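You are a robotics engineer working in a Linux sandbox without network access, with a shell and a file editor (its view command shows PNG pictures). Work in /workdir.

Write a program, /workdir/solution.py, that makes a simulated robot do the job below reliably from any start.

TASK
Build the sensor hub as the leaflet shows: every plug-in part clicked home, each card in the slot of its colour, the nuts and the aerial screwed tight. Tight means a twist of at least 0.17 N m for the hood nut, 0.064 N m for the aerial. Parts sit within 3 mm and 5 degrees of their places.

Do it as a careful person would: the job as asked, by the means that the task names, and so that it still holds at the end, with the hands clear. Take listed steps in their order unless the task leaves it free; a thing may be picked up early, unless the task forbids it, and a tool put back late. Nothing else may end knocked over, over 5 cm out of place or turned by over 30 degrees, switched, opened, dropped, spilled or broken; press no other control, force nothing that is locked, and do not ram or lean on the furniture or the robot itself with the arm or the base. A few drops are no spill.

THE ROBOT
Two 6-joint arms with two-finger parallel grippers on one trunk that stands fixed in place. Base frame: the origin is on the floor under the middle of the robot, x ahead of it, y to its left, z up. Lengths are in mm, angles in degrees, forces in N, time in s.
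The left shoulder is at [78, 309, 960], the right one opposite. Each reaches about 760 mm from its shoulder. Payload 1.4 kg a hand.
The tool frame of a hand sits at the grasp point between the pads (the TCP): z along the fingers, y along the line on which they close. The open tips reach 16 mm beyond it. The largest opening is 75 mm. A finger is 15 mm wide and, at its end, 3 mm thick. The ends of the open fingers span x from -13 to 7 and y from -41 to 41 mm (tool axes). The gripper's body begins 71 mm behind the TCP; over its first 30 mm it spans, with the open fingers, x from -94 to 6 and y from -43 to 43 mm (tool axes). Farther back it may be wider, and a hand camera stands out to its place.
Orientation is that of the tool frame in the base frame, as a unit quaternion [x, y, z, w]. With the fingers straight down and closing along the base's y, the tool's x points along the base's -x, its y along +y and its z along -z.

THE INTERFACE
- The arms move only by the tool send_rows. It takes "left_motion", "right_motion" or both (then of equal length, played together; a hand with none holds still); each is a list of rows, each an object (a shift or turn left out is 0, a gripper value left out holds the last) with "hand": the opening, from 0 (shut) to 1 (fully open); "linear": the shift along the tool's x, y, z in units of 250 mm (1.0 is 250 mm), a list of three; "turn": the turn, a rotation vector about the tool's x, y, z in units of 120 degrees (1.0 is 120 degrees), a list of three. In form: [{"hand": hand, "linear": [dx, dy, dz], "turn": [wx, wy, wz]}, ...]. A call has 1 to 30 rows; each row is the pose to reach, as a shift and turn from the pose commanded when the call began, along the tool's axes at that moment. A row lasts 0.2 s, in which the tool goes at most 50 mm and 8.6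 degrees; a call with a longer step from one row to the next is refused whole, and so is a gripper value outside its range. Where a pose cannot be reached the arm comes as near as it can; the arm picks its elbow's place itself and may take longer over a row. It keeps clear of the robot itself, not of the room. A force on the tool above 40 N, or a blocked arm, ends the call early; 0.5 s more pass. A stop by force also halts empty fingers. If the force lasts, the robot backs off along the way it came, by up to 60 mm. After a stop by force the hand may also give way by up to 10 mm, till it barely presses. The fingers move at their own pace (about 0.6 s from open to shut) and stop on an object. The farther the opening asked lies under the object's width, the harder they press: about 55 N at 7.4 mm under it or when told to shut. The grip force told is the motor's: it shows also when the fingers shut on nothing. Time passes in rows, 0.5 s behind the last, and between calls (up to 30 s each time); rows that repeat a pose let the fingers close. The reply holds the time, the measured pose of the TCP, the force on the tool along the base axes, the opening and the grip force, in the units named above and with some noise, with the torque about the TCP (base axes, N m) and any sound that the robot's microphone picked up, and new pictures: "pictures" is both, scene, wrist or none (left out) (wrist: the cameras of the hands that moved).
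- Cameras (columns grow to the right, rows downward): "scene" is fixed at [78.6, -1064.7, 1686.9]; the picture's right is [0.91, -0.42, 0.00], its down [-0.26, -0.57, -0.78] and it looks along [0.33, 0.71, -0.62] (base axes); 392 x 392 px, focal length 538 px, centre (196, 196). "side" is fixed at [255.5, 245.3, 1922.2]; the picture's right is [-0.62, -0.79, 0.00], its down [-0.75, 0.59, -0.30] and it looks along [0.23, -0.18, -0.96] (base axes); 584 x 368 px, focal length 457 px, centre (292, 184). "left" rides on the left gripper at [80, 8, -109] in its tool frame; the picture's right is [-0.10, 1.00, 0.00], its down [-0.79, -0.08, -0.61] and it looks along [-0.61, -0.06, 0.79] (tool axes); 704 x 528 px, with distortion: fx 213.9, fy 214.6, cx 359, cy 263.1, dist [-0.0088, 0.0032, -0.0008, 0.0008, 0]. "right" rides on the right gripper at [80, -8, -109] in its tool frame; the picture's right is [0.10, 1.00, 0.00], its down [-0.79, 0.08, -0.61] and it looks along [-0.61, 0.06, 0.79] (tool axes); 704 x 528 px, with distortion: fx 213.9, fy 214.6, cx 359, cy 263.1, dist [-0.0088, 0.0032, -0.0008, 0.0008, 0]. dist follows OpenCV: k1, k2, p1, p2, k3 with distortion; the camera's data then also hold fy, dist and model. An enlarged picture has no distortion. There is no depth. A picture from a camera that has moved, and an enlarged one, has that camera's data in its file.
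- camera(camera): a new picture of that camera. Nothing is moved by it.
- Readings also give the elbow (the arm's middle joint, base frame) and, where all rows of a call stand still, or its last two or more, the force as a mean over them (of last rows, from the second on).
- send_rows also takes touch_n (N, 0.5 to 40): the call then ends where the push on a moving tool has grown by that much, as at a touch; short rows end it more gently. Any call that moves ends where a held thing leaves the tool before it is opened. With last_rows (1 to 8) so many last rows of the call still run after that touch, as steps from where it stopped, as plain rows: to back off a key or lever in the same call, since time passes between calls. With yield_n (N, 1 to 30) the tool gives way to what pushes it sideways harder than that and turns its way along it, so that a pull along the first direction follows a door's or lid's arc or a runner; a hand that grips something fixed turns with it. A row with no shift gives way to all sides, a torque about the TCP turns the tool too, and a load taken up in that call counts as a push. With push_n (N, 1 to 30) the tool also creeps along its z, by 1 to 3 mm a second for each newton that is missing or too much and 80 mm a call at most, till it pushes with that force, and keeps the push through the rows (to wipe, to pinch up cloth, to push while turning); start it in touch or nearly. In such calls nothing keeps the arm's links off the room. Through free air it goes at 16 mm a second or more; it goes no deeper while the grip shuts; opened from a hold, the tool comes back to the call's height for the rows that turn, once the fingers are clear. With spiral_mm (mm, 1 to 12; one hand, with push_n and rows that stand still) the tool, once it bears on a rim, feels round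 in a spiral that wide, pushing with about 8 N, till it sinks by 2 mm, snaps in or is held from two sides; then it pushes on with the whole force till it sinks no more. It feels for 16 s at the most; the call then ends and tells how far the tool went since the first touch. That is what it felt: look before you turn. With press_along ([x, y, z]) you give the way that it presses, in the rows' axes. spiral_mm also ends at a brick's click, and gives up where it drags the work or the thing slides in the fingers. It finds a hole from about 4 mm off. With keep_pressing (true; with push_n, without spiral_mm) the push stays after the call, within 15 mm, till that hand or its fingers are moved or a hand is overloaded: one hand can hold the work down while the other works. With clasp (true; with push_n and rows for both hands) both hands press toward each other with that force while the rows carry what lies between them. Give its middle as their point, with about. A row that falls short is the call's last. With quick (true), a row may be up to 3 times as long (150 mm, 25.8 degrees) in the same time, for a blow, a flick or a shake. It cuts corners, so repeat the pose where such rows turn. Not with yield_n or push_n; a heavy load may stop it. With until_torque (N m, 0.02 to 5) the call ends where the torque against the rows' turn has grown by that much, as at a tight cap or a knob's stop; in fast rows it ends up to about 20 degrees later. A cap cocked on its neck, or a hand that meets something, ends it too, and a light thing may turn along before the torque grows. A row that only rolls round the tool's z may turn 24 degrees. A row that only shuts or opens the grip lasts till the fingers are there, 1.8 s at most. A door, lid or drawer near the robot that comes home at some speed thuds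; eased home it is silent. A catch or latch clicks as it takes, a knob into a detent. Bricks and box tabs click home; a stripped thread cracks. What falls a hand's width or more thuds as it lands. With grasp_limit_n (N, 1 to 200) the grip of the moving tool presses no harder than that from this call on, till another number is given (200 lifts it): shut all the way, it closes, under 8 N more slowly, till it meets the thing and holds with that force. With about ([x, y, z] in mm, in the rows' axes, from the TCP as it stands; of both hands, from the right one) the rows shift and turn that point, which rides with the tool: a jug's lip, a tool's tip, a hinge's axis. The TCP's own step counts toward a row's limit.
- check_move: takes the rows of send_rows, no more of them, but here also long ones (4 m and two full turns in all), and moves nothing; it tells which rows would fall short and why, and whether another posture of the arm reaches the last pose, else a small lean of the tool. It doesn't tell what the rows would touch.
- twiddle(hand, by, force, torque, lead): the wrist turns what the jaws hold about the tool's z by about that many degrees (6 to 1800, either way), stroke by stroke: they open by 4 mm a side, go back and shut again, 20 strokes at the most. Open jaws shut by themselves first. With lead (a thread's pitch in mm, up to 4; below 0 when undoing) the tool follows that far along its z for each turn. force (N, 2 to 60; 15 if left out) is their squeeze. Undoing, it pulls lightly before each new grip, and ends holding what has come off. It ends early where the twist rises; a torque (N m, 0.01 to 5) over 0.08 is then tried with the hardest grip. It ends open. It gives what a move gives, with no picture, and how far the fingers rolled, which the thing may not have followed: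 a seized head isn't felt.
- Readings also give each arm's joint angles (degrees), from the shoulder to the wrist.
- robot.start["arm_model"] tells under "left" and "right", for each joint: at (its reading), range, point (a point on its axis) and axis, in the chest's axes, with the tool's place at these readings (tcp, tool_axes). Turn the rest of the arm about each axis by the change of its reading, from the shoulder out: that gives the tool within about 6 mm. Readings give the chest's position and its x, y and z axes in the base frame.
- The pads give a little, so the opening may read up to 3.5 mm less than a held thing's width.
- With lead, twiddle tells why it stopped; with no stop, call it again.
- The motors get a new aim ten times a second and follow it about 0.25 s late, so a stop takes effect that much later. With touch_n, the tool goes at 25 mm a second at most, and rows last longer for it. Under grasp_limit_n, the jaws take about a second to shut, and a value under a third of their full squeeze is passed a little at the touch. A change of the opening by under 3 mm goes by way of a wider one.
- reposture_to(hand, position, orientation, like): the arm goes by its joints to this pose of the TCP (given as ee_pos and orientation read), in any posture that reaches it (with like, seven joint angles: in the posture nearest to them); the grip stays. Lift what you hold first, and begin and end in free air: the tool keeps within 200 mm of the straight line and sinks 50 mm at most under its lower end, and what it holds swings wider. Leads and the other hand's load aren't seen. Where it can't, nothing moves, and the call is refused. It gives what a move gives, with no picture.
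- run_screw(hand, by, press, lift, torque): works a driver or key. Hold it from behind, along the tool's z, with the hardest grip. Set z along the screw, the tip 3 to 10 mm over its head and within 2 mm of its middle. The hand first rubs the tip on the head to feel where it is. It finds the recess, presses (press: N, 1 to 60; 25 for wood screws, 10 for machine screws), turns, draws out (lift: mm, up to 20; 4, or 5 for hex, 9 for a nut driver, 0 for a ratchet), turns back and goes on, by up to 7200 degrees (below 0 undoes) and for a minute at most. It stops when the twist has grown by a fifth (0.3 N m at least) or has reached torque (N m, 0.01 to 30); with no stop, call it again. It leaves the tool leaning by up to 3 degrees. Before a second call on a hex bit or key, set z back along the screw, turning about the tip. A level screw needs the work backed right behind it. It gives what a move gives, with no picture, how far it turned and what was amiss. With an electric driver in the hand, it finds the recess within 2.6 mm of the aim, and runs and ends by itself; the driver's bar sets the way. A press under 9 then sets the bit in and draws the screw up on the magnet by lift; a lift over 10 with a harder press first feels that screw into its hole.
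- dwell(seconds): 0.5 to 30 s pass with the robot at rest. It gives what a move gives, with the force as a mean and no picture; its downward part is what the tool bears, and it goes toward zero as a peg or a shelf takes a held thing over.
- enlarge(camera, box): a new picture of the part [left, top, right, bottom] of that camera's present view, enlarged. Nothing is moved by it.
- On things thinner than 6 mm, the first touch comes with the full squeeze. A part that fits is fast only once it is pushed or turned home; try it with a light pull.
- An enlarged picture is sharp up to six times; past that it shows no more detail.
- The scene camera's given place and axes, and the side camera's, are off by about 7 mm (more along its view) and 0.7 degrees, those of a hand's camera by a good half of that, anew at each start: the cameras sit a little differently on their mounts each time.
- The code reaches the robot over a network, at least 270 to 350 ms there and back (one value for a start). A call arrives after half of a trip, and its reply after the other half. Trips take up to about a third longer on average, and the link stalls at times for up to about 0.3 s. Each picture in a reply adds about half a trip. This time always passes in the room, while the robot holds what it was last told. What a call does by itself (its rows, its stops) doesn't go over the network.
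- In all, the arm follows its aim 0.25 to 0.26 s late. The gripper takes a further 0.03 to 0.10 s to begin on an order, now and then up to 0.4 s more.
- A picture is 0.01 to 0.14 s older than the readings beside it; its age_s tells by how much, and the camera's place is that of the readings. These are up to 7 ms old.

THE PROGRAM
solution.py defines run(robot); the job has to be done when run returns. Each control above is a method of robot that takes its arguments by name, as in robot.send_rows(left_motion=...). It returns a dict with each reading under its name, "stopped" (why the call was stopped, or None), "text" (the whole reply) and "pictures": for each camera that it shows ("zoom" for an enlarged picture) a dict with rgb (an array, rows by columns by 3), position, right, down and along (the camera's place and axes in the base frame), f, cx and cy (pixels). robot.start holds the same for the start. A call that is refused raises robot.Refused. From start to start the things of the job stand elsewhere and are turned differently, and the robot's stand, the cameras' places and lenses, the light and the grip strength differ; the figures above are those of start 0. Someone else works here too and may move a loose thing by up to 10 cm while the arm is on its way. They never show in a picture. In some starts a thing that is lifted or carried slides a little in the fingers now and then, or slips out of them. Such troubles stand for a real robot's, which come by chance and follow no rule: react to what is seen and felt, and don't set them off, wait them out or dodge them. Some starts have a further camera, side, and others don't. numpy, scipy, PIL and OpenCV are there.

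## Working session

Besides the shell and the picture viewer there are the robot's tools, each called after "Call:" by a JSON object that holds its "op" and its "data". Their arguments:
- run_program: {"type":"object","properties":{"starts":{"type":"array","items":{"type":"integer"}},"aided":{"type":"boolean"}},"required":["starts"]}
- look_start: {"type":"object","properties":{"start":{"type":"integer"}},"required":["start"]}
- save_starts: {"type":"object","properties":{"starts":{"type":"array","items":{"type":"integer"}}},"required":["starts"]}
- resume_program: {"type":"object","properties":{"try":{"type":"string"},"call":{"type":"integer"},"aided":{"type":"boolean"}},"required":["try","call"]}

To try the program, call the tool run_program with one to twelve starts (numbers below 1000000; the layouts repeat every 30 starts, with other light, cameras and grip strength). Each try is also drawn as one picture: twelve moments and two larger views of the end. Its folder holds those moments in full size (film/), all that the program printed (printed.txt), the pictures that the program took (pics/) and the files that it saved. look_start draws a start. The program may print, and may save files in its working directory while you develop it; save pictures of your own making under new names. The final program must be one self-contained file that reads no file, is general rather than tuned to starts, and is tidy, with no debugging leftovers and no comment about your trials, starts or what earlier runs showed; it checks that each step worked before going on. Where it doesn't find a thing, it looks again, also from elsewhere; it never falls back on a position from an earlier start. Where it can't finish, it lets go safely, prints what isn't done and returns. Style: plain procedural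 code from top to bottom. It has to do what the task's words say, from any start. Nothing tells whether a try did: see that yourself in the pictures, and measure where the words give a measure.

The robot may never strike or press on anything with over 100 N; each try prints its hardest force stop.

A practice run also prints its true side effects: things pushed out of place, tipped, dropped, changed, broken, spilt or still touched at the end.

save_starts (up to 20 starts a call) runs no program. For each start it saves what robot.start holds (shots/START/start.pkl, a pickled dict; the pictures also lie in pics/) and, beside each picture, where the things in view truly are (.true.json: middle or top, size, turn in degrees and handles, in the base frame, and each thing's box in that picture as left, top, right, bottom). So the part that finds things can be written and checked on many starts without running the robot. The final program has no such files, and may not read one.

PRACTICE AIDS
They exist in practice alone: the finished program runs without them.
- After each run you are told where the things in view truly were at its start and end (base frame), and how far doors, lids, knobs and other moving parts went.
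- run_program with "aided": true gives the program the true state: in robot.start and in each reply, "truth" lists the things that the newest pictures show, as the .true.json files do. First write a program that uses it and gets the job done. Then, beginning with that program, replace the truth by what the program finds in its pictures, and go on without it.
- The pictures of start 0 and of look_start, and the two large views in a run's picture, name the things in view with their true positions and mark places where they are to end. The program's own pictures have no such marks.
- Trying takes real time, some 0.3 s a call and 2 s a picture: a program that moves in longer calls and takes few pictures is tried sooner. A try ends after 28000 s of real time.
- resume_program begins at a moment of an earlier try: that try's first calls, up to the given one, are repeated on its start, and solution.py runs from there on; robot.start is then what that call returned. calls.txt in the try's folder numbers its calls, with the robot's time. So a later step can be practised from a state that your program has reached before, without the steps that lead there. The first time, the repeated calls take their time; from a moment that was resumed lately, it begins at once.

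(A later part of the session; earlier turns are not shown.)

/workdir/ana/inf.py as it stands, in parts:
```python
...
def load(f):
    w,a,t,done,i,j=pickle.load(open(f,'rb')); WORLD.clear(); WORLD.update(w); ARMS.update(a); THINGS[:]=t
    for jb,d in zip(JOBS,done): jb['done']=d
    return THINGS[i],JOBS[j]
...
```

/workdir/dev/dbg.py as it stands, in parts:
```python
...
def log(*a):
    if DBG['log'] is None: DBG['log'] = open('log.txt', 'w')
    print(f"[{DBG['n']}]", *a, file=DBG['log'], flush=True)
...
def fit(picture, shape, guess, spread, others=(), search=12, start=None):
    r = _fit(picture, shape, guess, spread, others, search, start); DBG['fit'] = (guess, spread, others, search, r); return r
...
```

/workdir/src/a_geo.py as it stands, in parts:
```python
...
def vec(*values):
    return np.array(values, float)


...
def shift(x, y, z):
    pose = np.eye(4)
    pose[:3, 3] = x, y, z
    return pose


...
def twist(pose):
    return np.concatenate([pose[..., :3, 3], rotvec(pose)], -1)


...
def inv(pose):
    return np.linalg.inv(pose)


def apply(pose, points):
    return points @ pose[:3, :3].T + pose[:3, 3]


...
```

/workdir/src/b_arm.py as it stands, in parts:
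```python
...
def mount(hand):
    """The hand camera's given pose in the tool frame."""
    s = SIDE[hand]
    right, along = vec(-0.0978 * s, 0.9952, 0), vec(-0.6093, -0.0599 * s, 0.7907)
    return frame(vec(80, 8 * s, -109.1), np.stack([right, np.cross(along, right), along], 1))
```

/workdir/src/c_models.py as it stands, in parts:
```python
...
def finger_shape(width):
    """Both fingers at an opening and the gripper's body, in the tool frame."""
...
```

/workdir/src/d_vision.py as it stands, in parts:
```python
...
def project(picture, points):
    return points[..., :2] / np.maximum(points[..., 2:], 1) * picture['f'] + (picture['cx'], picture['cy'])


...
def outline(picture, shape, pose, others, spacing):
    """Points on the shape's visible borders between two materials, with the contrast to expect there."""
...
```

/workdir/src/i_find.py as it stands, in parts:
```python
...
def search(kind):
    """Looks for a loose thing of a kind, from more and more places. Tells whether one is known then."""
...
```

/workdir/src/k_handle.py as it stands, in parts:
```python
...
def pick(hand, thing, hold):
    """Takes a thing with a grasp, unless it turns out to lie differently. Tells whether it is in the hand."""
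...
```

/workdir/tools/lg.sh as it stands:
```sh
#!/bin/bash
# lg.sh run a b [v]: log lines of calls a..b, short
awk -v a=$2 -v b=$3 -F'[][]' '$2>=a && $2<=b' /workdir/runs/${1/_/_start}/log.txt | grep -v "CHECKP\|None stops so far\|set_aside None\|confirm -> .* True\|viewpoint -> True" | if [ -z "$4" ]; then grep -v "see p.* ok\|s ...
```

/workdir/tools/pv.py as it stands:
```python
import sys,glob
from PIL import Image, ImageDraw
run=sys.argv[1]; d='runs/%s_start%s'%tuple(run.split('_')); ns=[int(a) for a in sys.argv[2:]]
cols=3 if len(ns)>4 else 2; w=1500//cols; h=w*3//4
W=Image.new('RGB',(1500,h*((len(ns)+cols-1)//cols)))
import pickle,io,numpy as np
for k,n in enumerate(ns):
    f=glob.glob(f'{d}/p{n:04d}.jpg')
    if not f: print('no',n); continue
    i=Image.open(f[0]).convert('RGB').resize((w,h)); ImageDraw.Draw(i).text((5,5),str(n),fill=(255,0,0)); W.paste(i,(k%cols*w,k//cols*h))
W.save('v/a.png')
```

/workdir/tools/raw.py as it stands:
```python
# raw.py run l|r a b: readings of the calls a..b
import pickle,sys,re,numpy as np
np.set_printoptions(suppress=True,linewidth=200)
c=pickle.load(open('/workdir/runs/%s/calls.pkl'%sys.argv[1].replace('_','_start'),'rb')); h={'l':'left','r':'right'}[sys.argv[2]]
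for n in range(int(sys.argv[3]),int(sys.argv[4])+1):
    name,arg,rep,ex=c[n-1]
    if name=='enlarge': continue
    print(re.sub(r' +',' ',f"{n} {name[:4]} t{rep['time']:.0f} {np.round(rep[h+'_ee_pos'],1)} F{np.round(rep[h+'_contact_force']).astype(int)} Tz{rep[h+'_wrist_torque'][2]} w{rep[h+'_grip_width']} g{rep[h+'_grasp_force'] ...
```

```bash
cd /workdir; export OMP_NUM_THREADS=1 OPENBLAS_NUM_THREADS=1; cat src/c_models.py | sed -n '/def finger_shape/,$p'; cat > tools/fv.py <<'E'
import sys,pickle,numpy as np,cv2,glob
exec(''.join(open(f).read() for f in sorted(glob.glob('src/[a-y]_*.py'))))
ims=[]
for a in sys.argv[1:]:
    r,s,n=a.split('_'); d=f'runs/{r}_start{s}/p{int(n):04d}'
    p=pickle.load(open(d+'.pkl','rb')); p['rgb']=cv2.imread(d+'.jpg')[...,::-1].copy(); im=p['rgb'].copy()
    for f in p['fits']:
        if f['kind'] is None:
            pt,nr,c=outline(p,finger_shape(p['width']),f['pose'],(),4)
            for u in project(p,apply(f['pose'],pt)): cv2.circle(im,tuple(int(v) for v in u),1,(255,0,0),-1)
            print(a,p['width'],f['share'],p['f'])
    ims.append(cv2.resize(im,(704,528)))
while len(ims)%2: ims.append(ims[0]*0)
cv2.imwrite('v/a.png',np.vstack([np.hstack(ims[i:i+2]) for i in range(0,len(ims),2)])[...,::-1])
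E
python3 tools/fv.py 029_332_12 029_332_22 029_332_40 029_332_43
```

```text
def finger_shape(width):
    """Both fingers at an opening and the gripper's body, in the tool frame."""
    sections = [(16, -7, 0, 2), (-10, -30.4, 0.8, 6.5), (-30, -47.8, 2, 14.8), (-50, -75, 4.1, 23.3), (-62, -94, 4.6, 24)]
    shape = [box((-96, 8), (-62, 62), (-100, -60), 'finger')]
    for side in (-1, 1):
        rings = [[(x, side * (width / 2 + y), z) for x in (back, 6) for y in (inner, outer)]
                 for z, back, inner, outer in sections]
        shape += [solid(a + b, 'finger') for a, b in zip(rings, rings[1:])]
    return shape


def card_shape(colour):
    return [box((-0.7, 0.7), (-28, 28), (5, 34), colour), box((-0.7, 0.7), (-28, 6.7), (0, 5), colour),
            box((-0.7, 0.7), (9.3, 28), (0, 5), colour), box((-6, 6), (-16, 16), (34, 44), colour, 1),
            box((0.7, 1.7), (-11, -1), (14.5, 24.5), 'black'), box((0.7, 1.7), (5, 15), (16.5, 21.5), 'black'),
            rod(0, -10, (44, 44.1), 5.5, 'white')]


# Where the plug-in parts go on the board, and the sockets' length, width, height, material and key.
PLACES = {'blue': [(-95, 20)], 'yellow': [(-67, 20)], 'red': [(-39, 20)],
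          'relay': [(98, 38), (66, 38), (34, 38)], 'fuse': [(82, -3), (42, -3)],
          'flex': [(-96, -48), (-64, -48), (-32, -48), (0, -48)], 'terminal': [(32, -48), (64, -48), (96, -48)]}
SOCKETS = {'relay': (19.6, 32.6, 7, 'black', 3.8), 'fuse': (30.6, 14.6, 6, 'black', None),
           'flex': (28.6, 16.6, 4.2, 'cream', 5), 'terminal': (26.6, 18.6, 6, 'green', 5)}
PLATE = 16.7
LID = 65
PINS = [(-109, 58), (109, -12)]
STANDOFFS = [(x, y) for x in (-109, 0, 109) for y in (-58, 58)] + PINS[1:]
POSTS = [(-125, 24), (125, 24)]


def board_shape():
    shape = [box((-115, 115), (-65, 65), (-1.6, 0), 'pcb'), box((-14, 8), (-11.5, 27.5), (0, 24.4), 'black', 1),
             box(span(-3, 18.5), span(8, 7.5), (24.4, 24.45), 'white')]
    shape += [rod(x, y, (0, 0.05), 7.7, 'gold') for x, y in PINS]
    shape += [box(span(x, 7.8), span(-31, 4.4), (0, 1), 'black') for x in range(-100, 100, 32)]
    for colour in CARDS:
        x, y = PLACES[colour][0]
        shape += [box(span(x, 18.6), span(y, 69.3), (0, 0.05), colour), box(span(x, 6.7), span(y, 40.4), (0, 7.4), 'black')]
        shape += [box(span(x, 7.9), span(y + side * 28.2, 7.3), (0, 20), 'white') for side in (-1, 1)]
    return shape + [body for kind in SOCKETS for x, y in PLACES[kind] for body in socket(x, y, *SOCKETS[kind])]


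def chassis_shape():
    return ([box((-145, 145), (-75, 75), (0, PLATE - 1), 'table'), box((-145, 145), (-75, 75), (PLATE - 1, PLATE), 'metal', 0.5)]
            + [rod(x, y, (PLATE, PLATE + 9), 8.5, 'gold', 6, phase=0.5) for x, y in STANDOFFS]
            + [rod(x, y, (PLATE + 9, PLATE + 14.5), 3.7, 'post', 8) for x, y in PINS]
            + [rod(x, y, (PLATE, PLATE + 63.2), 11.4, 'post', 6, phase=0.5) for x, y in POSTS]
            + [rod(x, y, (PLATE + 63.2, PLATE + 76.4), 6, 'post', 8) for x, y in POSTS]
            + [rod(x, y, (PLATE + 76.4, PLATE + 79), 6, 'post', 8, top=3.5) for x, y in POSTS])


def hood_shape():
    return [box((-138, 138), (-46.8, 46.8), (11.5, LID), 'hood', 0.5), box((-137, 137), (44, 46.85), (0, LID - 3), 'hood', 0.5),
            *[box(span(x, 3), (-46.9, 46.9), (0, LID - 3), 'hood', 0.5) for x in (-136.55, 136.55)],
            box(span(0, 54), span(0, 16.6), (LID, LID + 15.5), 'black', 1.5), box(span(-70, 67), span(-30, 14.3), (LID, LID + 0.05), 'white'),
            rod(75, 0, (LID, LID + 3), 12, 'gold', 6, phase=0.5), rod(75, 0, (LID + 3, LID + 10), 5, 'gold', 8),
            *[rod(x, 0, (LID, LID + 0.05), 5.2, 'black') for x, _ in POSTS]]


SHAPES = {
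    'chassis': chassis_shape(), 'board': board_shape(), 'hood': hood_shape(),
    **{colour: card_shape(colour) for colour in CARDS},
    'relay': [box((-7.5, 7.5), (-14, 14), (4.2, 27), 'orange', 1), box(span(0, 14.3), span(0, 27.3), (0, 4.2), 'black'),
              box(span(3.8, 3.3), (-16, -14), (1, 4.4), 'orange'), box(span(0, 6.8), span(-10.8, 3.4), (27, 27.1), 'white')],
    'fuse': [box((-13, 13), (-5, 5), (0, 18), 'purple', 1)] + [box(span(x, 6.1), (-5.1, 5.1), (0, 5), 'white') for x in (-8, 8)],
    'flex': [box((-12, 12), (-6.1, 6.1), (0, 12), 'cream', 1), box(span(5.1, 2.9), (-8.3, -6), (1, 3.4), 'cream'),
             box(span(-5.5, 9.7), (-0.2, 0.2), (12, 30.7), 'brown'), box(span(-5.5, 9.7), span(0, 3.8), (30.7, 37.4), 'black', 0.5)]
    + [box(span(x, 1.8), (-6.2, 6.2), (0, 5.1), 'table', 0.4) for x in (-11.2, 11.2)],
    'terminal': [box((-11, 11), (-7, 7), (0, 18), 'green', 1), box(span(5, 3), (-9, -7), (1, 5), 'green')]
    + [box(span(x, 4), (-7.1, -7), (8.8, 13.3), 'black') for x in (-7.1, 0, 7.1)]
    + [rod(x, 1, (18, 18.2), 4.5, 'white') for x in (-7.1, 0, 7.1)],
    'nut': [rod(0, 0, (4, 14), 24.2, 'black', 20), rod(0, 0, (0, 4), 13, 'black')],
    'aerial': [rod(0, 0, (0, 13.4), 15.2, 'gold'), rod(0, 0, (13.4, 28), 15.3, 'black'), rod(0, 0, (28, 34.5), 15.3, 'black', top=9.8),
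               rod(0, 0, (34.5, 74), 9.8, 'black', top=8), rod(0, 0, (74, 76), 8, 'black', top=5)]}
CORNERS = {kind: np.concatenate([body['points'] for body in shape]) for kind, shape in SHAPES.items()}
MIDDLES = {kind: (points.min(0) + points.max(0)) / 2 for kind, points in CORNERS.items()}
COUNTS = {'chassis': 1, 'board': 1, 'hood': 1, **{kind: len(PLACES[kind]) for kind in PLACES}, 'nut': 2, 'aerial': 1}
SYMMETRY = {'fuse': 180, 'nut': 20, 'aerial': 20}
WRIST = [box((-76, -12), (-32, 32), (-205, -100), 'finger'), box((-140, -12), (-36, 36), (-205, -132), 'finger'),
         box((8, 66), (-22, 22), (-125, -80), 'finger'),
         solid([(x, y, z) for x, z in ((64, -94), (84, -94), (100, -119), (64, -128)) for y in (-24, 24)], 'finger')]


def skin(shape):
    """Points on the surface of a shape, for finding how near something comes to it."""
    cloud = []
    for body in shape:
        low, high = body['points'].min(0), body['points'].max(0)
        if high[2] - low[2] > 0.3:
            spacing = 2.5 if (high - low).max() < 100 else 5
            axes = [np.linspace(a, b, int((b - a) / spacing) + 2) for a, b in zip(low, high)]
            grid = np.stack(np.meshgrid(*axes), -1).reshape(-1, 3)
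            cloud += [grid[(grid == high).any(1) | (grid == low)[:, :2].any(1)]]
    return np.concatenate(cloud)


SKINS = {kind: skin(shape) for kind, shape in SHAPES.items()}
029_332_12 75.1 0.599388379204893 613.3
029_332_22 25.1 0.8328358208955224 869.9
029_332_40 75.0 0.5958083832335329 603.8
029_332_43 25.5 0.8672566371681416 856.2
```

View /workdir/v/a.png

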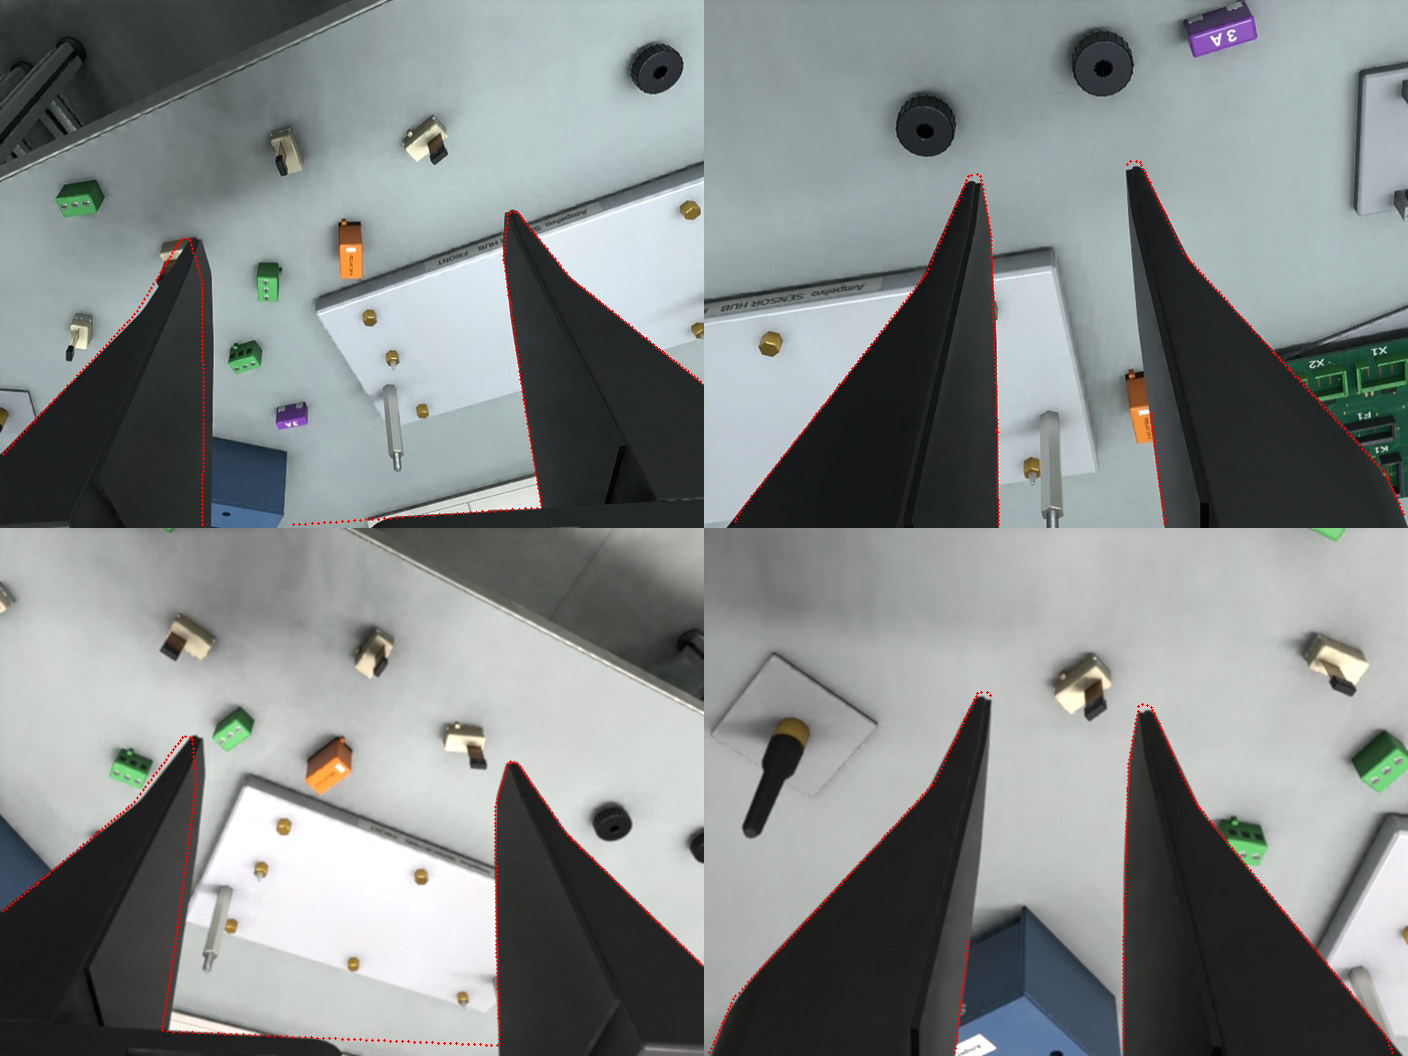

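```bash
cd /workdir; export OMP_NUM_THREADS=1 OPENBLAS_NUM_THREADS=1; cat > ana/fing.py <<'E'
import sys,pickle,numpy as np,cv2,glob,re
exec(''.join(open(f).read() for f in sorted(glob.glob('src/[a-y]_*.py'))))
np.set_printoptions(precision=1,suppress=True,linewidth=200)
S=np.diag(4*vec(3,3,3,.4,.4,.4)**2+.25)
for d in sorted(glob.glob('runs/029_start*')):
    L=[l for l in open(d+'/log.txt') if ' None ' in l and 'see p' in l][:4]
    for l in L:
        n=int(re.search(r'see p(\d+)',l)[1]); b=f'{d}/p{n:04d}'
        p=pickle.load(open(b+'.pkl','rb')); p['rgb']=cv2.imread(b+'.jpg')[...,::-1].copy()
        g=inv(mount(p['hand'])); out=f"{d[-3:]} {p['hand'][0]} w{p['width']:.1f} "
        for dw in (0,-1,-2,-3):
            best=max((fit(p,finger_shape(p['width']+dw),g,S,(),60,g@shift(0,0,dz)) for dz in (-4,0,4)),key=lambda r:r[1])
            out+=f"| {best[1]:.2f} {twist(inv(g)@best[0])[[0,2,4]]} " 
        print(out)
E
python3 ana/fing.py | head -50
```

```text
300 l w75.3 | 0.76 [0.9 2.8 0.3] | 0.78 [1.9 0.9 0.2] | 0.79 [ 2.9 -0.8  0. ] | 0.81 [ 3.9 -2.6 -0.1] 
300 l w24.7 | 0.88 [2.1 1.5 0.9] | 0.92 [ 5.1 -3.9  0.5] | 0.91 [ 8.  -8.9  0. ] | 0.79 [  9.9 -11.8  -0.1] 
300 r w74.9 | 0.80 [2.  2.5 0.2] | 0.82 [3.  0.7 0.1] | 0.84 [ 4.  -1.2 -0.1] | 0.84 [ 4.9 -2.9 -0.2] 
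300 r w24.8 | 0.80 [ 4.4 -1.4  0.4] | 0.81 [ 6.4 -4.6  0.3] | 0.80 [ 8.7 -8.3  0.1] | 0.56 [ 4.1 -1.   1.1] 
304 l w75.0 | 0.76 [ 4.7 -3.4  0.1] | 0.77 [ 5.7 -5.2 -0.1] | 0.78 [ 6.6 -6.9 -0.2] | 0.49 [ 5.2 -3.  -1.2] 
304 l w25.3 | 0.84 [ 4.2 -2.   0.2] | 0.86 [ 7.1 -7.2 -0.1] | 0.87 [  9.8 -11.9  -0.3] | 0.62 [ 6.6 -6.9  1.1] 
304 r w74.9 | 0.77 [-4.3  0.2  0.3] | 0.78 [-3.1 -1.8  0.3] | 0.80 [-2.1 -3.5  0.1] | 0.88 [-0.8 -5.8  0.1] 
304 r w24.9 | 0.93 [-1.5 -3.8  0.5] | 0.93 [ 1.  -7.5  0.3] | 0.91 [  3.4 -11.1   0.1] | 0.86 [  5.6 -14.2  -0.1] 
309 l w74.8 | 0.73 [ 3.3 -1.   0.1] | 0.74 [ 4.3 -2.8 -0. ] | 0.75 [ 5.3 -4.6 -0.2] | 0.75 [ 6.2 -6.3 -0.3] 
309 l w24.7 | 0.84 [ 3.7 -0.9  0.5] | 0.93 [ 6.8 -6.6  0.2] | 0.93 [  9.6 -11.4  -0.2] | 0.83 [ 11.6 -14.5  -0.3] 
309 r w74.8 | 0.82 [ 7.3 -1.2  0.1] | 0.82 [ 8.2 -3.   0. ] | 0.67 [ 9.6 -6.   0.9] | 0.83 [10.2 -7.2  0.1] 
309 r w25.5 | 0.86 [ 7.7 -1.8  0.5] | 0.80 [ 8.4 -2.4  0.3] | 0.73 [ 8.7 -2.3  0.1] | 0.53 [ 6.3  2.4 -0.9] 
310 l w75.0 | 0.84 [-1.9 -3.   0.5] | 0.88 [-1.  -4.5  0.3] | 0.91 [ 0.1 -6.3  0.2] | 0.98 [ 1.1 -8.  -0. ] 
310 l w25.4 | 0.82 [-0.1 -5.7  0.8] | 0.82 [ 2.2 -9.   0.6] | 0.84 [  4.6 -12.7   0.3] | 0.62 [ 3.9 -9.9  0.6] 
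310 r w75.0 | 0.84 [-1.9  1.7  0.3] | 0.84 [-0.9 -0.2  0.1] | 0.83 [ 0.2 -2.1  0. ] | 0.84 [ 1.2 -3.9 -0.1] 
310 r w24.8 | 0.74 [-2.6  3.7  0.9] | 0.84 [ 0.7 -1.8  0.7] | 0.88 [ 3.9 -7.3  0.3] | 0.62 [ 1.1 -3.5  1.5] 
314 l w74.9 | 0.81 [-1.3  4.3  0.4] | 0.79 [-0.3  2.4  0.3] | 0.79 [0.7 0.6 0.1] | 0.83 [ 1.9 -1.9  0.1] 
314 l w25.3 | 0.93 [-0.3  3.2  0.7] | 0.90 [ 2.9 -2.5  0.3] | 0.78 [ 4.9 -5.5  0.5] | 0.80 [ 7.1 -8.9  0.2] 
314 r w75.1 | 0.75 [-0.8  5.1 -0.1] | 0.76 [ 0.2  3.2 -0.2] | 0.78 [ 1.2  1.4 -0.4] | 0.78 [ 2.3 -0.6 -0.5] 
314 r w25.1 | 0.81 [0.2 4.2 0.2] | 0.65 [1.1 3.8 0.4] | 0.58 [1.5 4.1 0.4] | 0.53 [2.4 3.9 0.6] 
318 l w74.9 | 0.57 [-0.  -1.6  1.4] | 0.58 [ 0.4 -2.1  1.1] | 0.73 [-1.3  1.4 -0.1] | 0.86 [-0.6  0.6 -0.3] 
318 l w25.0 | 0.91 [-2.1  4.4  0.2] | 0.92 [ 1.  -0.9 -0.1] | 0.92 [ 3.9 -5.9 -0.5] | 0.83 [ 5.7 -8.1 -0.5] 
318 r w75.1 | 0.87 [-4.7 -2.9  0.1] | 0.91 [-3.7 -4.6 -0. ] | 0.98 [-2.6 -6.4 -0.2] | 0.98 [-1.5 -8.1 -0.3] 
318 r w24.8 | 0.78 [-2.2 -6.   0.5] | 0.81 [  0.5 -10.    0.2] | 0.82 [  3.3 -14.2  -0.1] | 0.72 [  5.4 -17.1  -0.3] 
319 l w75.0 | 0.83 [-0.1 -2.8  0.4] | 0.84 [ 1.  -4.7  0.3] | 0.87 [ 2.  -6.4  0.2] | 0.94 [ 2.9 -8.1 -0. ] 
319 l w25.3 | 0.87 [ 1.6 -5.4  0.8] | 0.87 [ 3.9 -9.   0.5] | 0.82 [  6.2 -12.6   0.3] | 0.80 [  8.5 -16.   -0.1] 
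319 r w74.9 | 0.84 [ 2.4 -1.8 -0.1] | 0.85 [ 3.5 -3.7 -0.1] | 0.85 [ 4.5 -5.5 -0.2] | 0.86 [ 5.4 -7.2 -0.4] 
319 r w25.1 | 0.83 [ 2.7 -1.3  0.5] | 0.90 [ 5.8 -6.6  0.3] | 0.55 [ 3.3 -3.5  1.6] | 0.56 [ 5.7 -7.3  1.1] 
332 l w75.1 | 0.79 [-5.6  2.5  0.2] | 0.79 [-4.5  0.8  0.1] | 0.80 [-3.5 -1.  -0.1] | 0.82 [-2.  -3.7  0. ] 
332 l w25.1 | 0.82 [-4.4  1.4  0.8] | 0.85 [-1.2 -3.6  0.4] | 0.85 [ 1.8 -8.6 -0.1] | 0.76 [  3.9 -11.4  -0.2] 
332 r w75.0 | 0.82 [-2.5  1.2  0.1] | 0.82 [-1.5 -0.5 -0.1] | 0.84 [-0.4 -2.4 -0.2] | 0.86 [ 0.8 -4.6 -0.2] 
332 r w25.5 | 0.86 [-1.8  1.3  0.7] | 0.82 [ 1.4 -4.   0.4] | 0.65 [-0.3  0.9  0.7] | 0.51 [0.6 0.6 0.9] 
361 l w75.0 | 0.70 [ 5.1 -2.   0.5] | 0.70 [ 6.1 -3.9  0.4] | 0.71 [ 6.9 -5.5  0.2] | 0.52 [ 6.4 -3.4 -0.3] 
361 l w25.2 | 0.83 [ 5.8 -2.4  1. ] | 0.84 [ 8.5 -7.5  0.6] | 0.84 [ 11.1 -12.3   0.2] | 0.61 [ 6.6 -4.7  1.4] 
361 r w75.3 | 0.78 [-0.9 -1.9  0. ] | 0.79 [ 0.1 -3.7 -0.1] | 0.79 [ 1.1 -5.4 -0.3] | 0.85 [ 2.1 -7.2 -0.4] 
361 r w25.1 | 0.84 [ 1.4 -5.6  0.1] | 0.88 [ 3.5 -8.7 -0.1] | 0.91 [  6.1 -12.6  -0.3] | 0.82 [  8.4 -16.3  -0.5] 
367 l w75.0 | 0.82 [ 8.3 -3.6 -0.1] | 0.79 [ 9.1 -5.2 -0.3] | 0.59 [ 9.3 -4.7 -0.6] | 0.58 [ 9.8 -5.3 -1. ] 
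367 l w24.7 | 0.94 [10.2 -6.7  0.1] | 0.94 [ 12.2 -10.1  -0. ] | 0.91 [ 14.7 -14.8  -0.5] | 0.61 [10.1 -6.9  0.9] 
367 r w74.9 | 0.81 [ 2.4 -5.5 -0.3] | 0.81 [ 3.4 -7.2 -0.5] | 0.86 [ 4.4 -8.9 -0.7] | 0.91 [  5.5 -11.   -0.6] 
367 r w25.2 | 0.81 [ 2.6 -5.2  0.1] | 0.82 [ 5.2 -9.4 -0.1] | 0.82 [  7.7 -13.5  -0.4] | 0.67 [  8.8 -14.3  -0.1] 
373 l w75.2 | 0.84 [ 3.3 -4.8 -0. ] | 0.73 [ 4.2 -5.9 -1. ] | 0.52 [ 2.8 -2.7 -1. ] | 0.49 [ 3.1 -3.3 -1.4] 
373 l w24.7 | 0.71 [ 2.9 -3.1  0.5] | 0.62 [ 0.4 -0.4  2.2] | 0.63 [ 1.  -1.5  2.3] | 0.62 [ 3.7 -6.   1.8] 
373 r w74.9 | 0.43 [ 5.2 -1.2  0.6] | 0.44 [ 5.2 -1.3  0.6] | 0.46 [ 6.  -2.6  0.1] | 0.44 [ 5.2 -1.4  0.8] 
373 r w24.8 | 0.92 [ 11.3 -11.9   0.3] | 0.93 [ 13.7 -16.4   0. ] | 0.60 [ 7.7 -7.   2. ] | 0.61 [  9.7 -10.2   1.5] 
376 l w75.0 | 0.78 [-5.3 -0.2  0.4] | 0.78 [-4.3 -1.9  0.3] | 0.84 [-3.2 -3.7  0.1] | 0.90 [-2.1 -5.5  0. ] 
376 l w25.0 | 0.85 [-3.8 -2.3  0.8] | 0.85 [-0.8 -6.9  0.4] | 0.85 [  1.7 -10.6   0.1] | 0.83 [  4.  -13.8  -0. ] 
376 r w74.9 | 0.82 [ 0.7 -3.1  0.2] | 0.82 [ 1.8 -4.9  0.1] | 0.84 [ 2.7 -6.6 -0.1] | 0.94 [ 3.8 -8.6 -0.1] 
376 r w25.1 | 0.94 [ 1.4 -3.2  0.8] | 0.87 [ 4.2 -7.9  0.5] | 0.87 [  6.6 -11.6   0.3] | 0.63 [ 3.3 -2.9  1.2] 
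```

```bash
cd /workdir; export OMP_NUM_THREADS=1 OPENBLAS_NUM_THREADS=1; W=130 tools/lg.sh 029_309 880 975 | grep -v -E "settle ->|bear ->" | head -60; echo; W=130 tools/lg.sh 029_310 728 772 | grep -v -E "settle ->|bear ->"
```

```text
[880] recog p880 flex 12 YES [368 -205 759] 164 0 0.4s
[880] t1849 pick left flex fit w24 open40 tilt43 at [367.8 -206.3 740 ] y163.8 l0.1 q[51 68 52 31 56 -49]
[886] t1866 feel_bench True dz -0.9 chi 3.3
[889] t1871 pick -> True width 22.9
[889] t1871 line_up left flex goal [372 178.7 768 ] y-89.3 l0.2
[892] t1879 line_up -> ['left'] [0.7 0.1 12.9 -0.4 -0 0.1] q[28 12 148 -20 110 20]
[893] see p893 l flex NO sh 0.82 chi 52 srch 20 d [-0 -0.2 1.5 13.5 -0.1 -1.1] sd [0.5 3.2 1.4 1.8 1.6 1.9] 0.1s
[893] t1879 tuck_in [-1 -1] from [-0.5 -0.4 15.4 14 0 -0.1]
[896] t1892 tuck_in -> [-0.3 5.1 5.3 1.6 0.1 -0.2] F[-0 0 1]
[897] t1892 has_entered -> flex False [-1.4 4.5 6.8 -0.2 0.4 0.3]
[901] see p901 r flex NO sh 0.52 chi 49 srch 22 d [0.4 3.3 -3 -2.1 2.4 -6.2] sd [12.9 3.9 8.9 4.3 4.5 4.3] 0.2s
[901] t1900 tuck_in [-1 -1] from [-2.5 2.8 12.5 -0.6 0.7 0.4]
[905] t1916 tuck_in -> [-0.4 5.4 5.5 1.6 0.2 -0.2] F[-0 1 2]
[907] see p907 r flex NO sh 0.53 chi 38 srch 22 d [0.9 3.2 -2.5 -5.6 1.1 -5.7] sd [13 4.3 8.5 4 4.1 4 ] 0.2s
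[907] t1916 has_entered -> flex False [-1.8 6 6.7 1.2 0.3 -0.1]
[910] see p910 r flex NO sh 0.52 chi 51 srch 21 d [0.6 3.3 -3.2 -5.7 0.9 -5.7] sd [13.1 4.1 8.4 4.3 6.8 4.2] 0.2s
[910] t1920 tuck_in [-1 -1] from [-3.4 3.5 11.1 1 0.5 -0.4]
[913] t1935 tuck_in -> [-0.9 5.5 5.7 1.6 -0 -0.2] F[-0 -1 2]
[915] see p915 r flex NO sh 0.47 chi -1 srch 21 d [1.1 4.1 -3.1 1.6 1 -6.6] sd [13.1 3.2 9.1 4.1 4.3 4 ] 0.2s
[915] t1935 has_entered -> flex False [-1.8 5.9 6.9 1.3 0.3 0.6]
[918] see p918 r flex NO sh 0.50 chi 70 srch 20 d [0.8 3.2 -2.9 0.2 0.6 -4.3] sd [13 3.7 8.8 4.5 5.7 4.1] 0.3s
[918] t1940 tuck_in [1 -1] from [-2.6 3.8 10.9 1.3 0.5 -0.2]
[923] t1959 tuck_in -> [5.7 6.1 6.2 1.5 -1.6 -0.3] F[-0 -1 1]
[925] see p925 r flex NO sh 0.68 chi 79 srch 21 d [1.9 2.6 -3.3 -4.4 -1.3 -0.5] sd [13 5.1 7.5 3.9 3.8 3.8] 0.4s
[925] t1959 has_entered -> flex False [5.8 6.2 7.2 1.5 -1.6 -0.1]
[928] see p928 r flex NO sh 0.25 chi -1 srch 20 d [0.7 2.3 -2.9 -3.2 0.4 -2.9] sd [13.6 4.5 8.4 4.2 4.4 4.1] 0.3s
[928] t1965 tuck_in [-1 -1] from [5 3.6 9.5 0.8 -1.3 -0.5]
[933] t1982 tuck_in -> [-0.3 5.4 5.6 1.9 -0 -0.2] F[-1 0 2]
[935] see p935 r flex NO sh 0.47 chi -1 srch 20 d [1.2 3.8 -2.9 -2.3 -0.3 -6.6] sd [13.3 3.5 8.5 4.3 4.3 4 ] 0.3s
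[935] t1982 has_entered -> flex False [-1.2 6.4 6.8 1.9 0.2 -0.2]
[938] see p938 r flex NO sh 0.55 chi 90 srch 19 d [0.5 3.5 -3.2 0.4 2 -4.8] sd [12.7 3.5 9.1 4.2 5.9 4.2] 0.4s
[938] t1988 tuck_in [1 -1] from [-2 4.7 9.9 1.4 0.4 -0.4]
[943] t2008 tuck_in -> [2.3 5.9 6.1 1.5 -0.5 0.1] F[-2 1 4]
[944] see p944 l hood NO sh 0.77 chi 62 srch 14 d [3.3 -5.5 -0.4 0.3 -0 -2.2] sd [0.7 1.1 0.4 0.3 0.2 0.5] 0.4s
[945] see p945 r flex NO sh 0.56 chi 47 srch 21 d [1 2.3 -3.3 -5 -0.8 0.2] sd [13.1 5.5 8.1 3.9 4 3.9] 0.3s
[945] t2008 has_entered -> flex False [2.5 6.4 6.7 1.6 -0.3 0.2]
[946] t2013 set_aside flex
[946] t2013 put_down left [570.3 155 740 ] y-165.0 l0.0
[954] t2030 check_board begin
[954] t2030 check_board -> True
[954] t2030 pick left flex fit w24 open40 tilt28 at [572.7 155.8 740.1] y-164.6 l0.0 q[11 64 55 47 66 -63]
[959] t2040 feel_bench True dz 0.2 chi 0.1
[963] t2046 pick -> True width 22.8
[963] t2046 line_up left flex goal [371.9 178.5 767.8] y-89.3 l0.4
[966] t2054 line_up -> ['left'] [0.4 -0.8 12.3 -0.1 -0.1 -0.3] q[24 16 133 6 102 20]
[967] see p967 l flex NO sh 0.79 chi 23 srch 21 d [0 0 2.1 7.1 0.1 -2.4] sd [0.6 3.1 1.9 1.7 1.7 1.9] 0.1s
[967] t2054 tuck_in [-1 -1] from [0.1 -0.2 14.6 7.8 0.2 -1.6]
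[970] t2066 tuck_in -> [-0.6 0.6 5.2 0.9 -0.9 0 ] F[-8 4 3]
[971] t2066 has_entered -> flex True [-1.1 -0.1 3.9 2.5 -0.9 -1.6]
[974] t2079 push_home -> False [-0.9 -4.2 3.3 -0.6 0.2 -1.2]

[728] t1550 twist_of -> 0.39 lag [-0.1 1.4 -0.6 0.4 0.5 2.7] F[-1 -1 1] T[-0.05, 0.17, 0.27] z [443.5 -139.7 842.8] w 22.0 g 28.4
[729] t1551 screw_home -> True
[731] t1554 do_job -> nut DONE=True cpu 249
[731] t1554 do_job ===== flex [-96 -48]
[731] t1554 pick right flex fit w24 open40 tilt48 at [677.1 -241.1 740 ] y-83.1 l0.1 q[5 62 72 -0 88 4]
[736] t1575 feel_bench True dz -0.3 chi 0.6
[739] t1579 pick -> True width 22.5
[739] t1579 line_up right flex goal [366.7 78.9 768 ] y-88.5 l0.1
[741] see p741 r flex NO sh 0.79 chi 61 srch 20 d [-0.1 0.6 2 16.4 0.8 1.6] sd [0.5 3.3 1.5 1.9 1.7 2.2] 0.2s
[745] see p745 l flex NO sh 0.70 chi 46 srch 16 d [0.2 -0.1 -2.8 -11.3 -1.2 0.4] sd [13.3 3 7.1 4.2 4.2 4 ] 0.4s
[746] t1601 line_up -> ['right', 'left'] [1.1 -1.1 12.8 -0.4 -0.3 -0.1] q[54 47 81 36 112 55]
[747] see p747 r flex NO sh 0.68 chi 26 srch 16 d [0.2 -1.8 -0.3 -8.2 0.6 -3 ] sd [0.7 3.4 1 2 1.7 2.4] 0.2s
[748] see p748 l chassis NO sh 0.82 chi 67 srch 13 d [0.4 0.1 -0.1 -0.2 0.8 -0.2] sd [3.4 0.9 2.7 0.3 0.8 0.4] 0.2s
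[748] see p748 l flex NO sh 0.46 chi -1 srch 41 d [-3 1.9 -0.5 -4.4 1.7 0.1] sd [13.4 1.4 8.2 5.6 5.4 5.4] 0.2s
[748] t1601 tuck_in [1 -1] from [0.8 -2.9 12.8 -12 -0.1 -1.4]
[751] t1618 tuck_in -> [0.8 1.4 6 1 -0.2 -0.2] F[-0 -1 1]
[752] see p752 r hood NO sh 0.83 chi 111 srch 17 d [1.3 -8.2 -1.9 -2.4 -0.1 -3.2] sd [0.3 1.2 0.3 0.3 0.2 0.4] 0.3s
[753] see p753 l chassis NO sh 0.85 chi 63 srch 13 d [0.4 0.5 -0.4 -0 0.8 0.1] sd [3.4 1 2.8 0.4 0.8 0.4] 0.2s
[753] see p753 l flex NO sh 0.49 chi -1 srch 32 d [-4.8 4.4 -5.8 -0.8 1.2 -6.5] sd [14.5 1 9.4 4.6 9.5 4.6] 0.2s
[753] t1618 has_entered -> flex False [1.4 0.3 5.8 -0.4 -0.5 -1.3]
[756] see p756 l chassis NO sh 0.82 chi 68 srch 12 d [0.4 0.5 -0.3 -0.1 0.8 0.1] sd [3.4 1 2.8 0.4 1 0.4] 0.3s
[756] see p756 l flex NO sh 0.36 chi -1 srch 28 d [-0.8 1.4 -0.8 -5.4 -0.2 4.9] sd [66.9 7.2 49.3 9 66.5 11.8] 0.4s
[756] t1622 tuck_in [1 -1] from [3 -1.3 8.4 -1.1 -1.2 -2.1]
[759] t1638 tuck_in -> [1.3 1.4 5.4 0.7 -0.3 -0.2] F[0 0 1]
[760] see p760 r chassis NO sh 0.60 chi 55 srch 14 d [-1.3 1.3 0.2 0.4 0.1 -0.8] sd [0.8 2 1.6 0.9 0.4 0.7] 0.3s
[761] see p761 l chassis NO sh 0.84 chi 73 srch 12 d [0.4 0.6 -0.4 -0.1 0.8 0.1] sd [3.3 0.9 2.7 0.3 0.7 0.4] 0.2s
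[761] see p761 l flex NO sh 0.59 chi 395 srch 28 d [-6.1 1.8 -4.1 -0.1 -0.7 0.8] sd [13.1 1.6 9.1 4 4.1 3.9] 0.2s
[761] t1638 has_entered -> flex False [0.7 2.6 6 0.4 -0.3 -0.6]
[763] see p763 r hood NO sh 0.86 chi 72 srch 13 d [-0.4 -5.5 -0.1 -2.1 -0.1 -0.9] sd [0.3 1.2 0.3 0.3 0.2 0.5] 0.2s
[763] see p763 r chassis NO sh 0.53 chi -1 srch 13 d [-0.6 -1.5 1.5 0 -0 0 ] sd [0.6 1.3 1.5 1 0.4 0.6] 0.2s
[764] see p764 l chassis NO sh 0.85 chi 71 srch 12 d [0.5 0.5 -0.4 -0.1 0.8 0 ] sd [3.3 0.9 2.7 0.3 0.8 0.4] 0.2s
[764] see p764 l flex NO sh 0.42 chi -1 srch 26 d [-1.4 1.8 -1 -5.6 -0.1 4.1] sd [13.8 3.7 17.3 11 87.4 14.9] 0.3s
[764] t1643 tuck_in [1 1] from [3.1 0.9 9.8 -0.3 -1.1 -1.6]
[767] > send_rows None heard: snap
[767] t1658 tuck_in -> [1.7 -1.4 0.8 0 0.1 -0.9] F[-1 -1 -0]
[767] t1658 push_home -> True [1.7 -1.4 0.8 0 0.1 -0.9]
[769] t1661 do_job -> flex DONE=True cpu 282
[769] t1661 do_job ===== flex [-64 -48]
[769] t1661 pick right flex fit w12 open28 tilt0 at [344.8 -250.7 740 ] y67.7 l0.1 q[16 30 122 30 89 -46]
```

```bash
cd /workdir; export OMP_NUM_THREADS=1 OPENBLAS_NUM_THREADS=1; cat tools/hv.py | head -30; python3 tools/pv.py 029_309 887 891 893 897 901 907 944 945 967; python3 tools/raw.py 029_309 l 892 897
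```

```text
# hv.py run kind a b [half mm] [max] [raw]: crops round the fits of a kind in the pictures a..b (last fit drawn; magenta ok, yellow not)
import sys; sys.path.insert(0,'/workdir/tools'); from off import *
exec(HEAD); run,kind=sys.argv[1:3]; a,b=int(sys.argv[3]),int(sys.argv[4]); half=float(sys.argv[5]) if len(sys.argv)>5 else 35; most=int(sys.argv[6]) if len(sys.argv)>6 else 18; raw=len(sys.argv)>7
run=sorted(glob.glob(f'/workdir/runs/{run.replace("_","_start")}'))[0]; ims=[]; S=250 if most>12 else 370 if most>6 else 490
for n in range(a,b+1):
    if not glob.glob(f'{run}/p{n:04d}.pkl'): continue
    d=load(f'{run}/p{n:04d}'); fs=[f for f in d['fits'] if f['kind']==kind]
    if not fs: continue
    f=fs[-1]; c=apply(f['guess'],MIDDLES[kind]); u=project(d,c); r=half*d['f']/c[2]; k=S/2/r
    M=np.array([[k,0,S/2-k*u[0]],[0,k,S/2-k*u[1]]]); im=cv2.warpAffine((255*(d['rgb']/255.)**(1/1.3)).astype('u1'),M,(S,S),flags=cv2.INTER_CUBIC)
    oth=[(SHAPES[x] if x else finger_shape(d['width']),P) for x,P,l in f['others'] if x or l==9]
    if not raw:
      for p in project(d,apply(f['pose'],outline(d,SHAPES[kind],f['pose'],oth,4/k)[0])):
        p=(M@[*p,1]).astype(int)
        if (p>=0).all() and (p<S).all(): im[p[1],p[0]]=(0,255,255) if f['ok'] else (255,255,0)
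    cv2.putText(im,f"{n}{d['hand'][0]} {f['share']:.2f}"+'*'*(len(fs)>1),(3,14),0,.45,(255,255,0),1); ims.append(im)
out('a',tile(ims[:most],6 if most>12 else 4 if most>6 else 3))
no 887
892 send t1879 [371.9 181.5 799.1] F[0 1 2] Tz-0.01 w22.9 g59 q6 19.6 lag 0.3 
894 send t1882 [378.5 180.3 793. ] F[-1 0 1] Tz0.03 w22.9 g59 q6 20.2 lag 0.4 
895 send t1885 [378.7 179.6 790.6] F[-2 0 5] Tz-0.02 w22.9 g59 q6 20.2 lag -0.0 
896 send t1892 [380.7 182.3 791.2] F[0 0 1] Tz-0.01 w22.6 g59 q6 19.3 lag 0.5 
```

View /workdir/v/a.png

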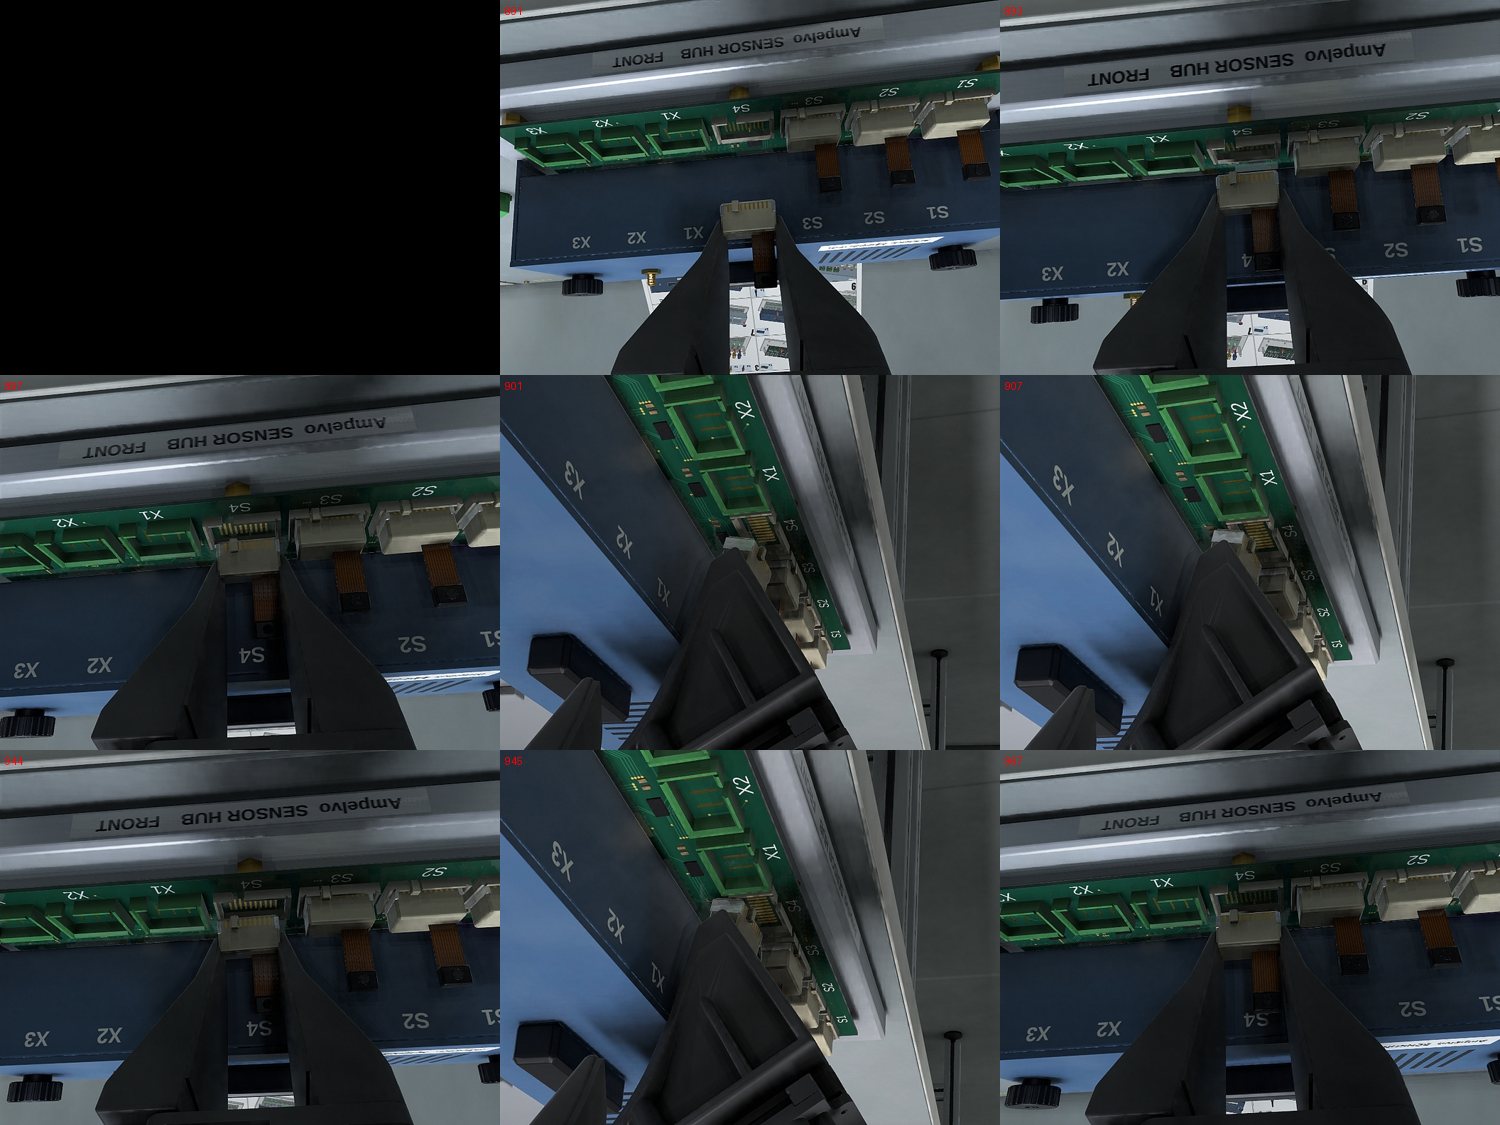

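```bash
cd /workdir; cat > ana/fitstat.py <<'E'
import glob,re,sys,collections
rows=[]
for d in sorted(sum((glob.glob(f'runs/{r}_start*') for r in sys.argv[1:]),[])):
    cur=None; pick=None
    try: L=open(d+'/log.txt').read().split('\n')
    except: continue
    for l in L:
        m=re.search(r'^\[(\d+)\] t(\d+) pick (left|right) (\w+) (\w+) w(\d+) open\d+ tilt(\d+)',l)
        if m: pick=m; cur=None
        m=re.search(r'^\[(\d+)\] t(\d+) line_up (left|right) (\w+) goal',l)
        if m and pick and not cur:
            cur=dict(run=d[5:],n=m[1],kind=m[4] if m[4] not in ('blue','red','yellow') else 'card',w=int(pick[6]),tilt=int(pick[7]),tries=0,ok=False,t0=int(m[2]),slid=0); rows.append(cur)
        if cur:
            if re.search(r'tuck_in ->|lower_in ->',l): cur['tries']+=1
            if 'NOTE DROP' in l: rows.pop(); cur=None; continue
            if 'DONE=True' in l: cur['ok']=True; cur=None
g=collections.defaultdict(list)
for r in rows:
    if r['kind'] in ('flex','terminal','relay','fuse'): g[r['kind'],r['w'],0 if r['tilt']<15 else 20 if r['tilt']<32 else 36 if r['tilt']<45 else 48].append(r)
    else: g[r['kind'],0,0].append(r)
for k in sorted(g):
    v=g[k]; print(k,len(v),'first-try',sum(r['ok'] and r['tries']==1 for r in v),' '.join(f"{r['run'].replace('_start','_')}@{r['n']}:{r['tries']}{'' if r['ok'] else 'F'}" for r in v if not(r['ok'] and r['tries']<=2)))
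E
python3 ana/fitstat.py 023 024 025 026 029
```

```text
('aerial', 0, 0) 15 first-try 5 023_125@454:0F 023_126@487:0F 024_168@595:1F 025_249@493:1F 029_304@839:6 029_318@1214:1F
('board', 0, 0) 36 first-try 19 024_60@198:3 026_284@268:0F
('card', 0, 0) 58 first-try 33 023_77@292:0F 023_77@500:0F 025_181@263:8F 025_181@372:0F 025_181@406:0F 025_181@455:0F 025_181@530:1F 029_318@263:0F 029_318@312:6F 029_361@251:1F 029_373@589:6F 029_373@716:6F 029_373@830:6F
('flex', 12, 0) 50 first-try 29 023_70@373:0F 023_72@348:0F 023_72@474:0F 024_62@596:0F 025_212@291:6 025_214@228:0F 025_218@349:1F 029_318@919:0F 029_318@983:0F 029_318@1054:0F 029_319@982:0F 029_332@762:3F 029_332@854:6F 029_332@994:6F 029_332@1060:6F
('flex', 12, 20) 3 first-try 2 
('flex', 24, 20) 19 first-try 8 029_300@786:0F 029_300@806:0F 029_304@715:1F 029_318@939:0F 029_318@1004:1F 029_332@1148:1F 029_361@1029:0F 029_367@1235:0F
('flex', 24, 36) 5 first-try 2 023_78@390:0F 029_309@889:6F
('flex', 24, 48) 1 first-try 0 029_310@739:3
('fuse', 10, 0) 18 first-try 7 023_76@435:0F 024_60@404:8F 024_60@516:7F 024_60@599:0F 025_195@347:1F 025_195@493:0F 025_195@513:0F 025_195@533:0F 025_195@555:0F
('fuse', 10, 20) 6 first-try 5 029_376@687:3
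('fuse', 26, 0) 8 first-try 6 024_75@346:8F
('fuse', 26, 20) 11 first-try 5 025_195@388:0F 025_195@408:0F 025_195@473:0F
('hood', 0, 0) 42 first-try 15 024_62@425:8F 024_75@524:5F 025_245@156:3 025_252@186:8F 026_271@141:5 026_272@199:0F 029_310@479:0F 029_332@492:0F 029_361@743:0F 029_367@728:6F 029_367@822:6F 029_367@919:6F 029_367@1017:6F 029_367@1114:6F 029_376@794:6F 029_376@872:6F 029_376@951:6F 029_376@1064:6F
('nut', 0, 0) 43 first-try 22 024_168@214:8F 024_168@322:3 025_245@206:1F 025_245@373:2F 025_245@420:3F 025_245@477:6F 025_245@629:0F 025_252@297:1F 025_252@519:0F 025_252@541:2F 025_252@592:0F 025_256@257:1F
('relay', 15, 0) 5 first-try 2 024_75@247:4 029_376@546:3
('relay', 15, 20) 16 first-try 8 023_76@326:0F 023_76@343:0F 024_62@252:4 024_62@293:4 024_75@285:4
('relay', 15, 36) 4 first-try 1 
('relay', 28, 0) 14 first-try 7 024_60@365:4 024_62@209:4 024_75@206:4
('relay', 28, 20) 15 first-try 6 023_76@211:0F 024_60@250:4 024_60@289:6 029_373@1031:0F 029_373@1057:3 029_376@354:5F 029_376@426:6F
('relay', 28, 36) 2 first-try 1 
('terminal', 14, 0) 29 first-try 26 025_212@437:7 029_332@1197:0F
('terminal', 14, 20) 2 first-try 0 029_376@1206:0F
('terminal', 22, 20) 3 first-try 3 
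```

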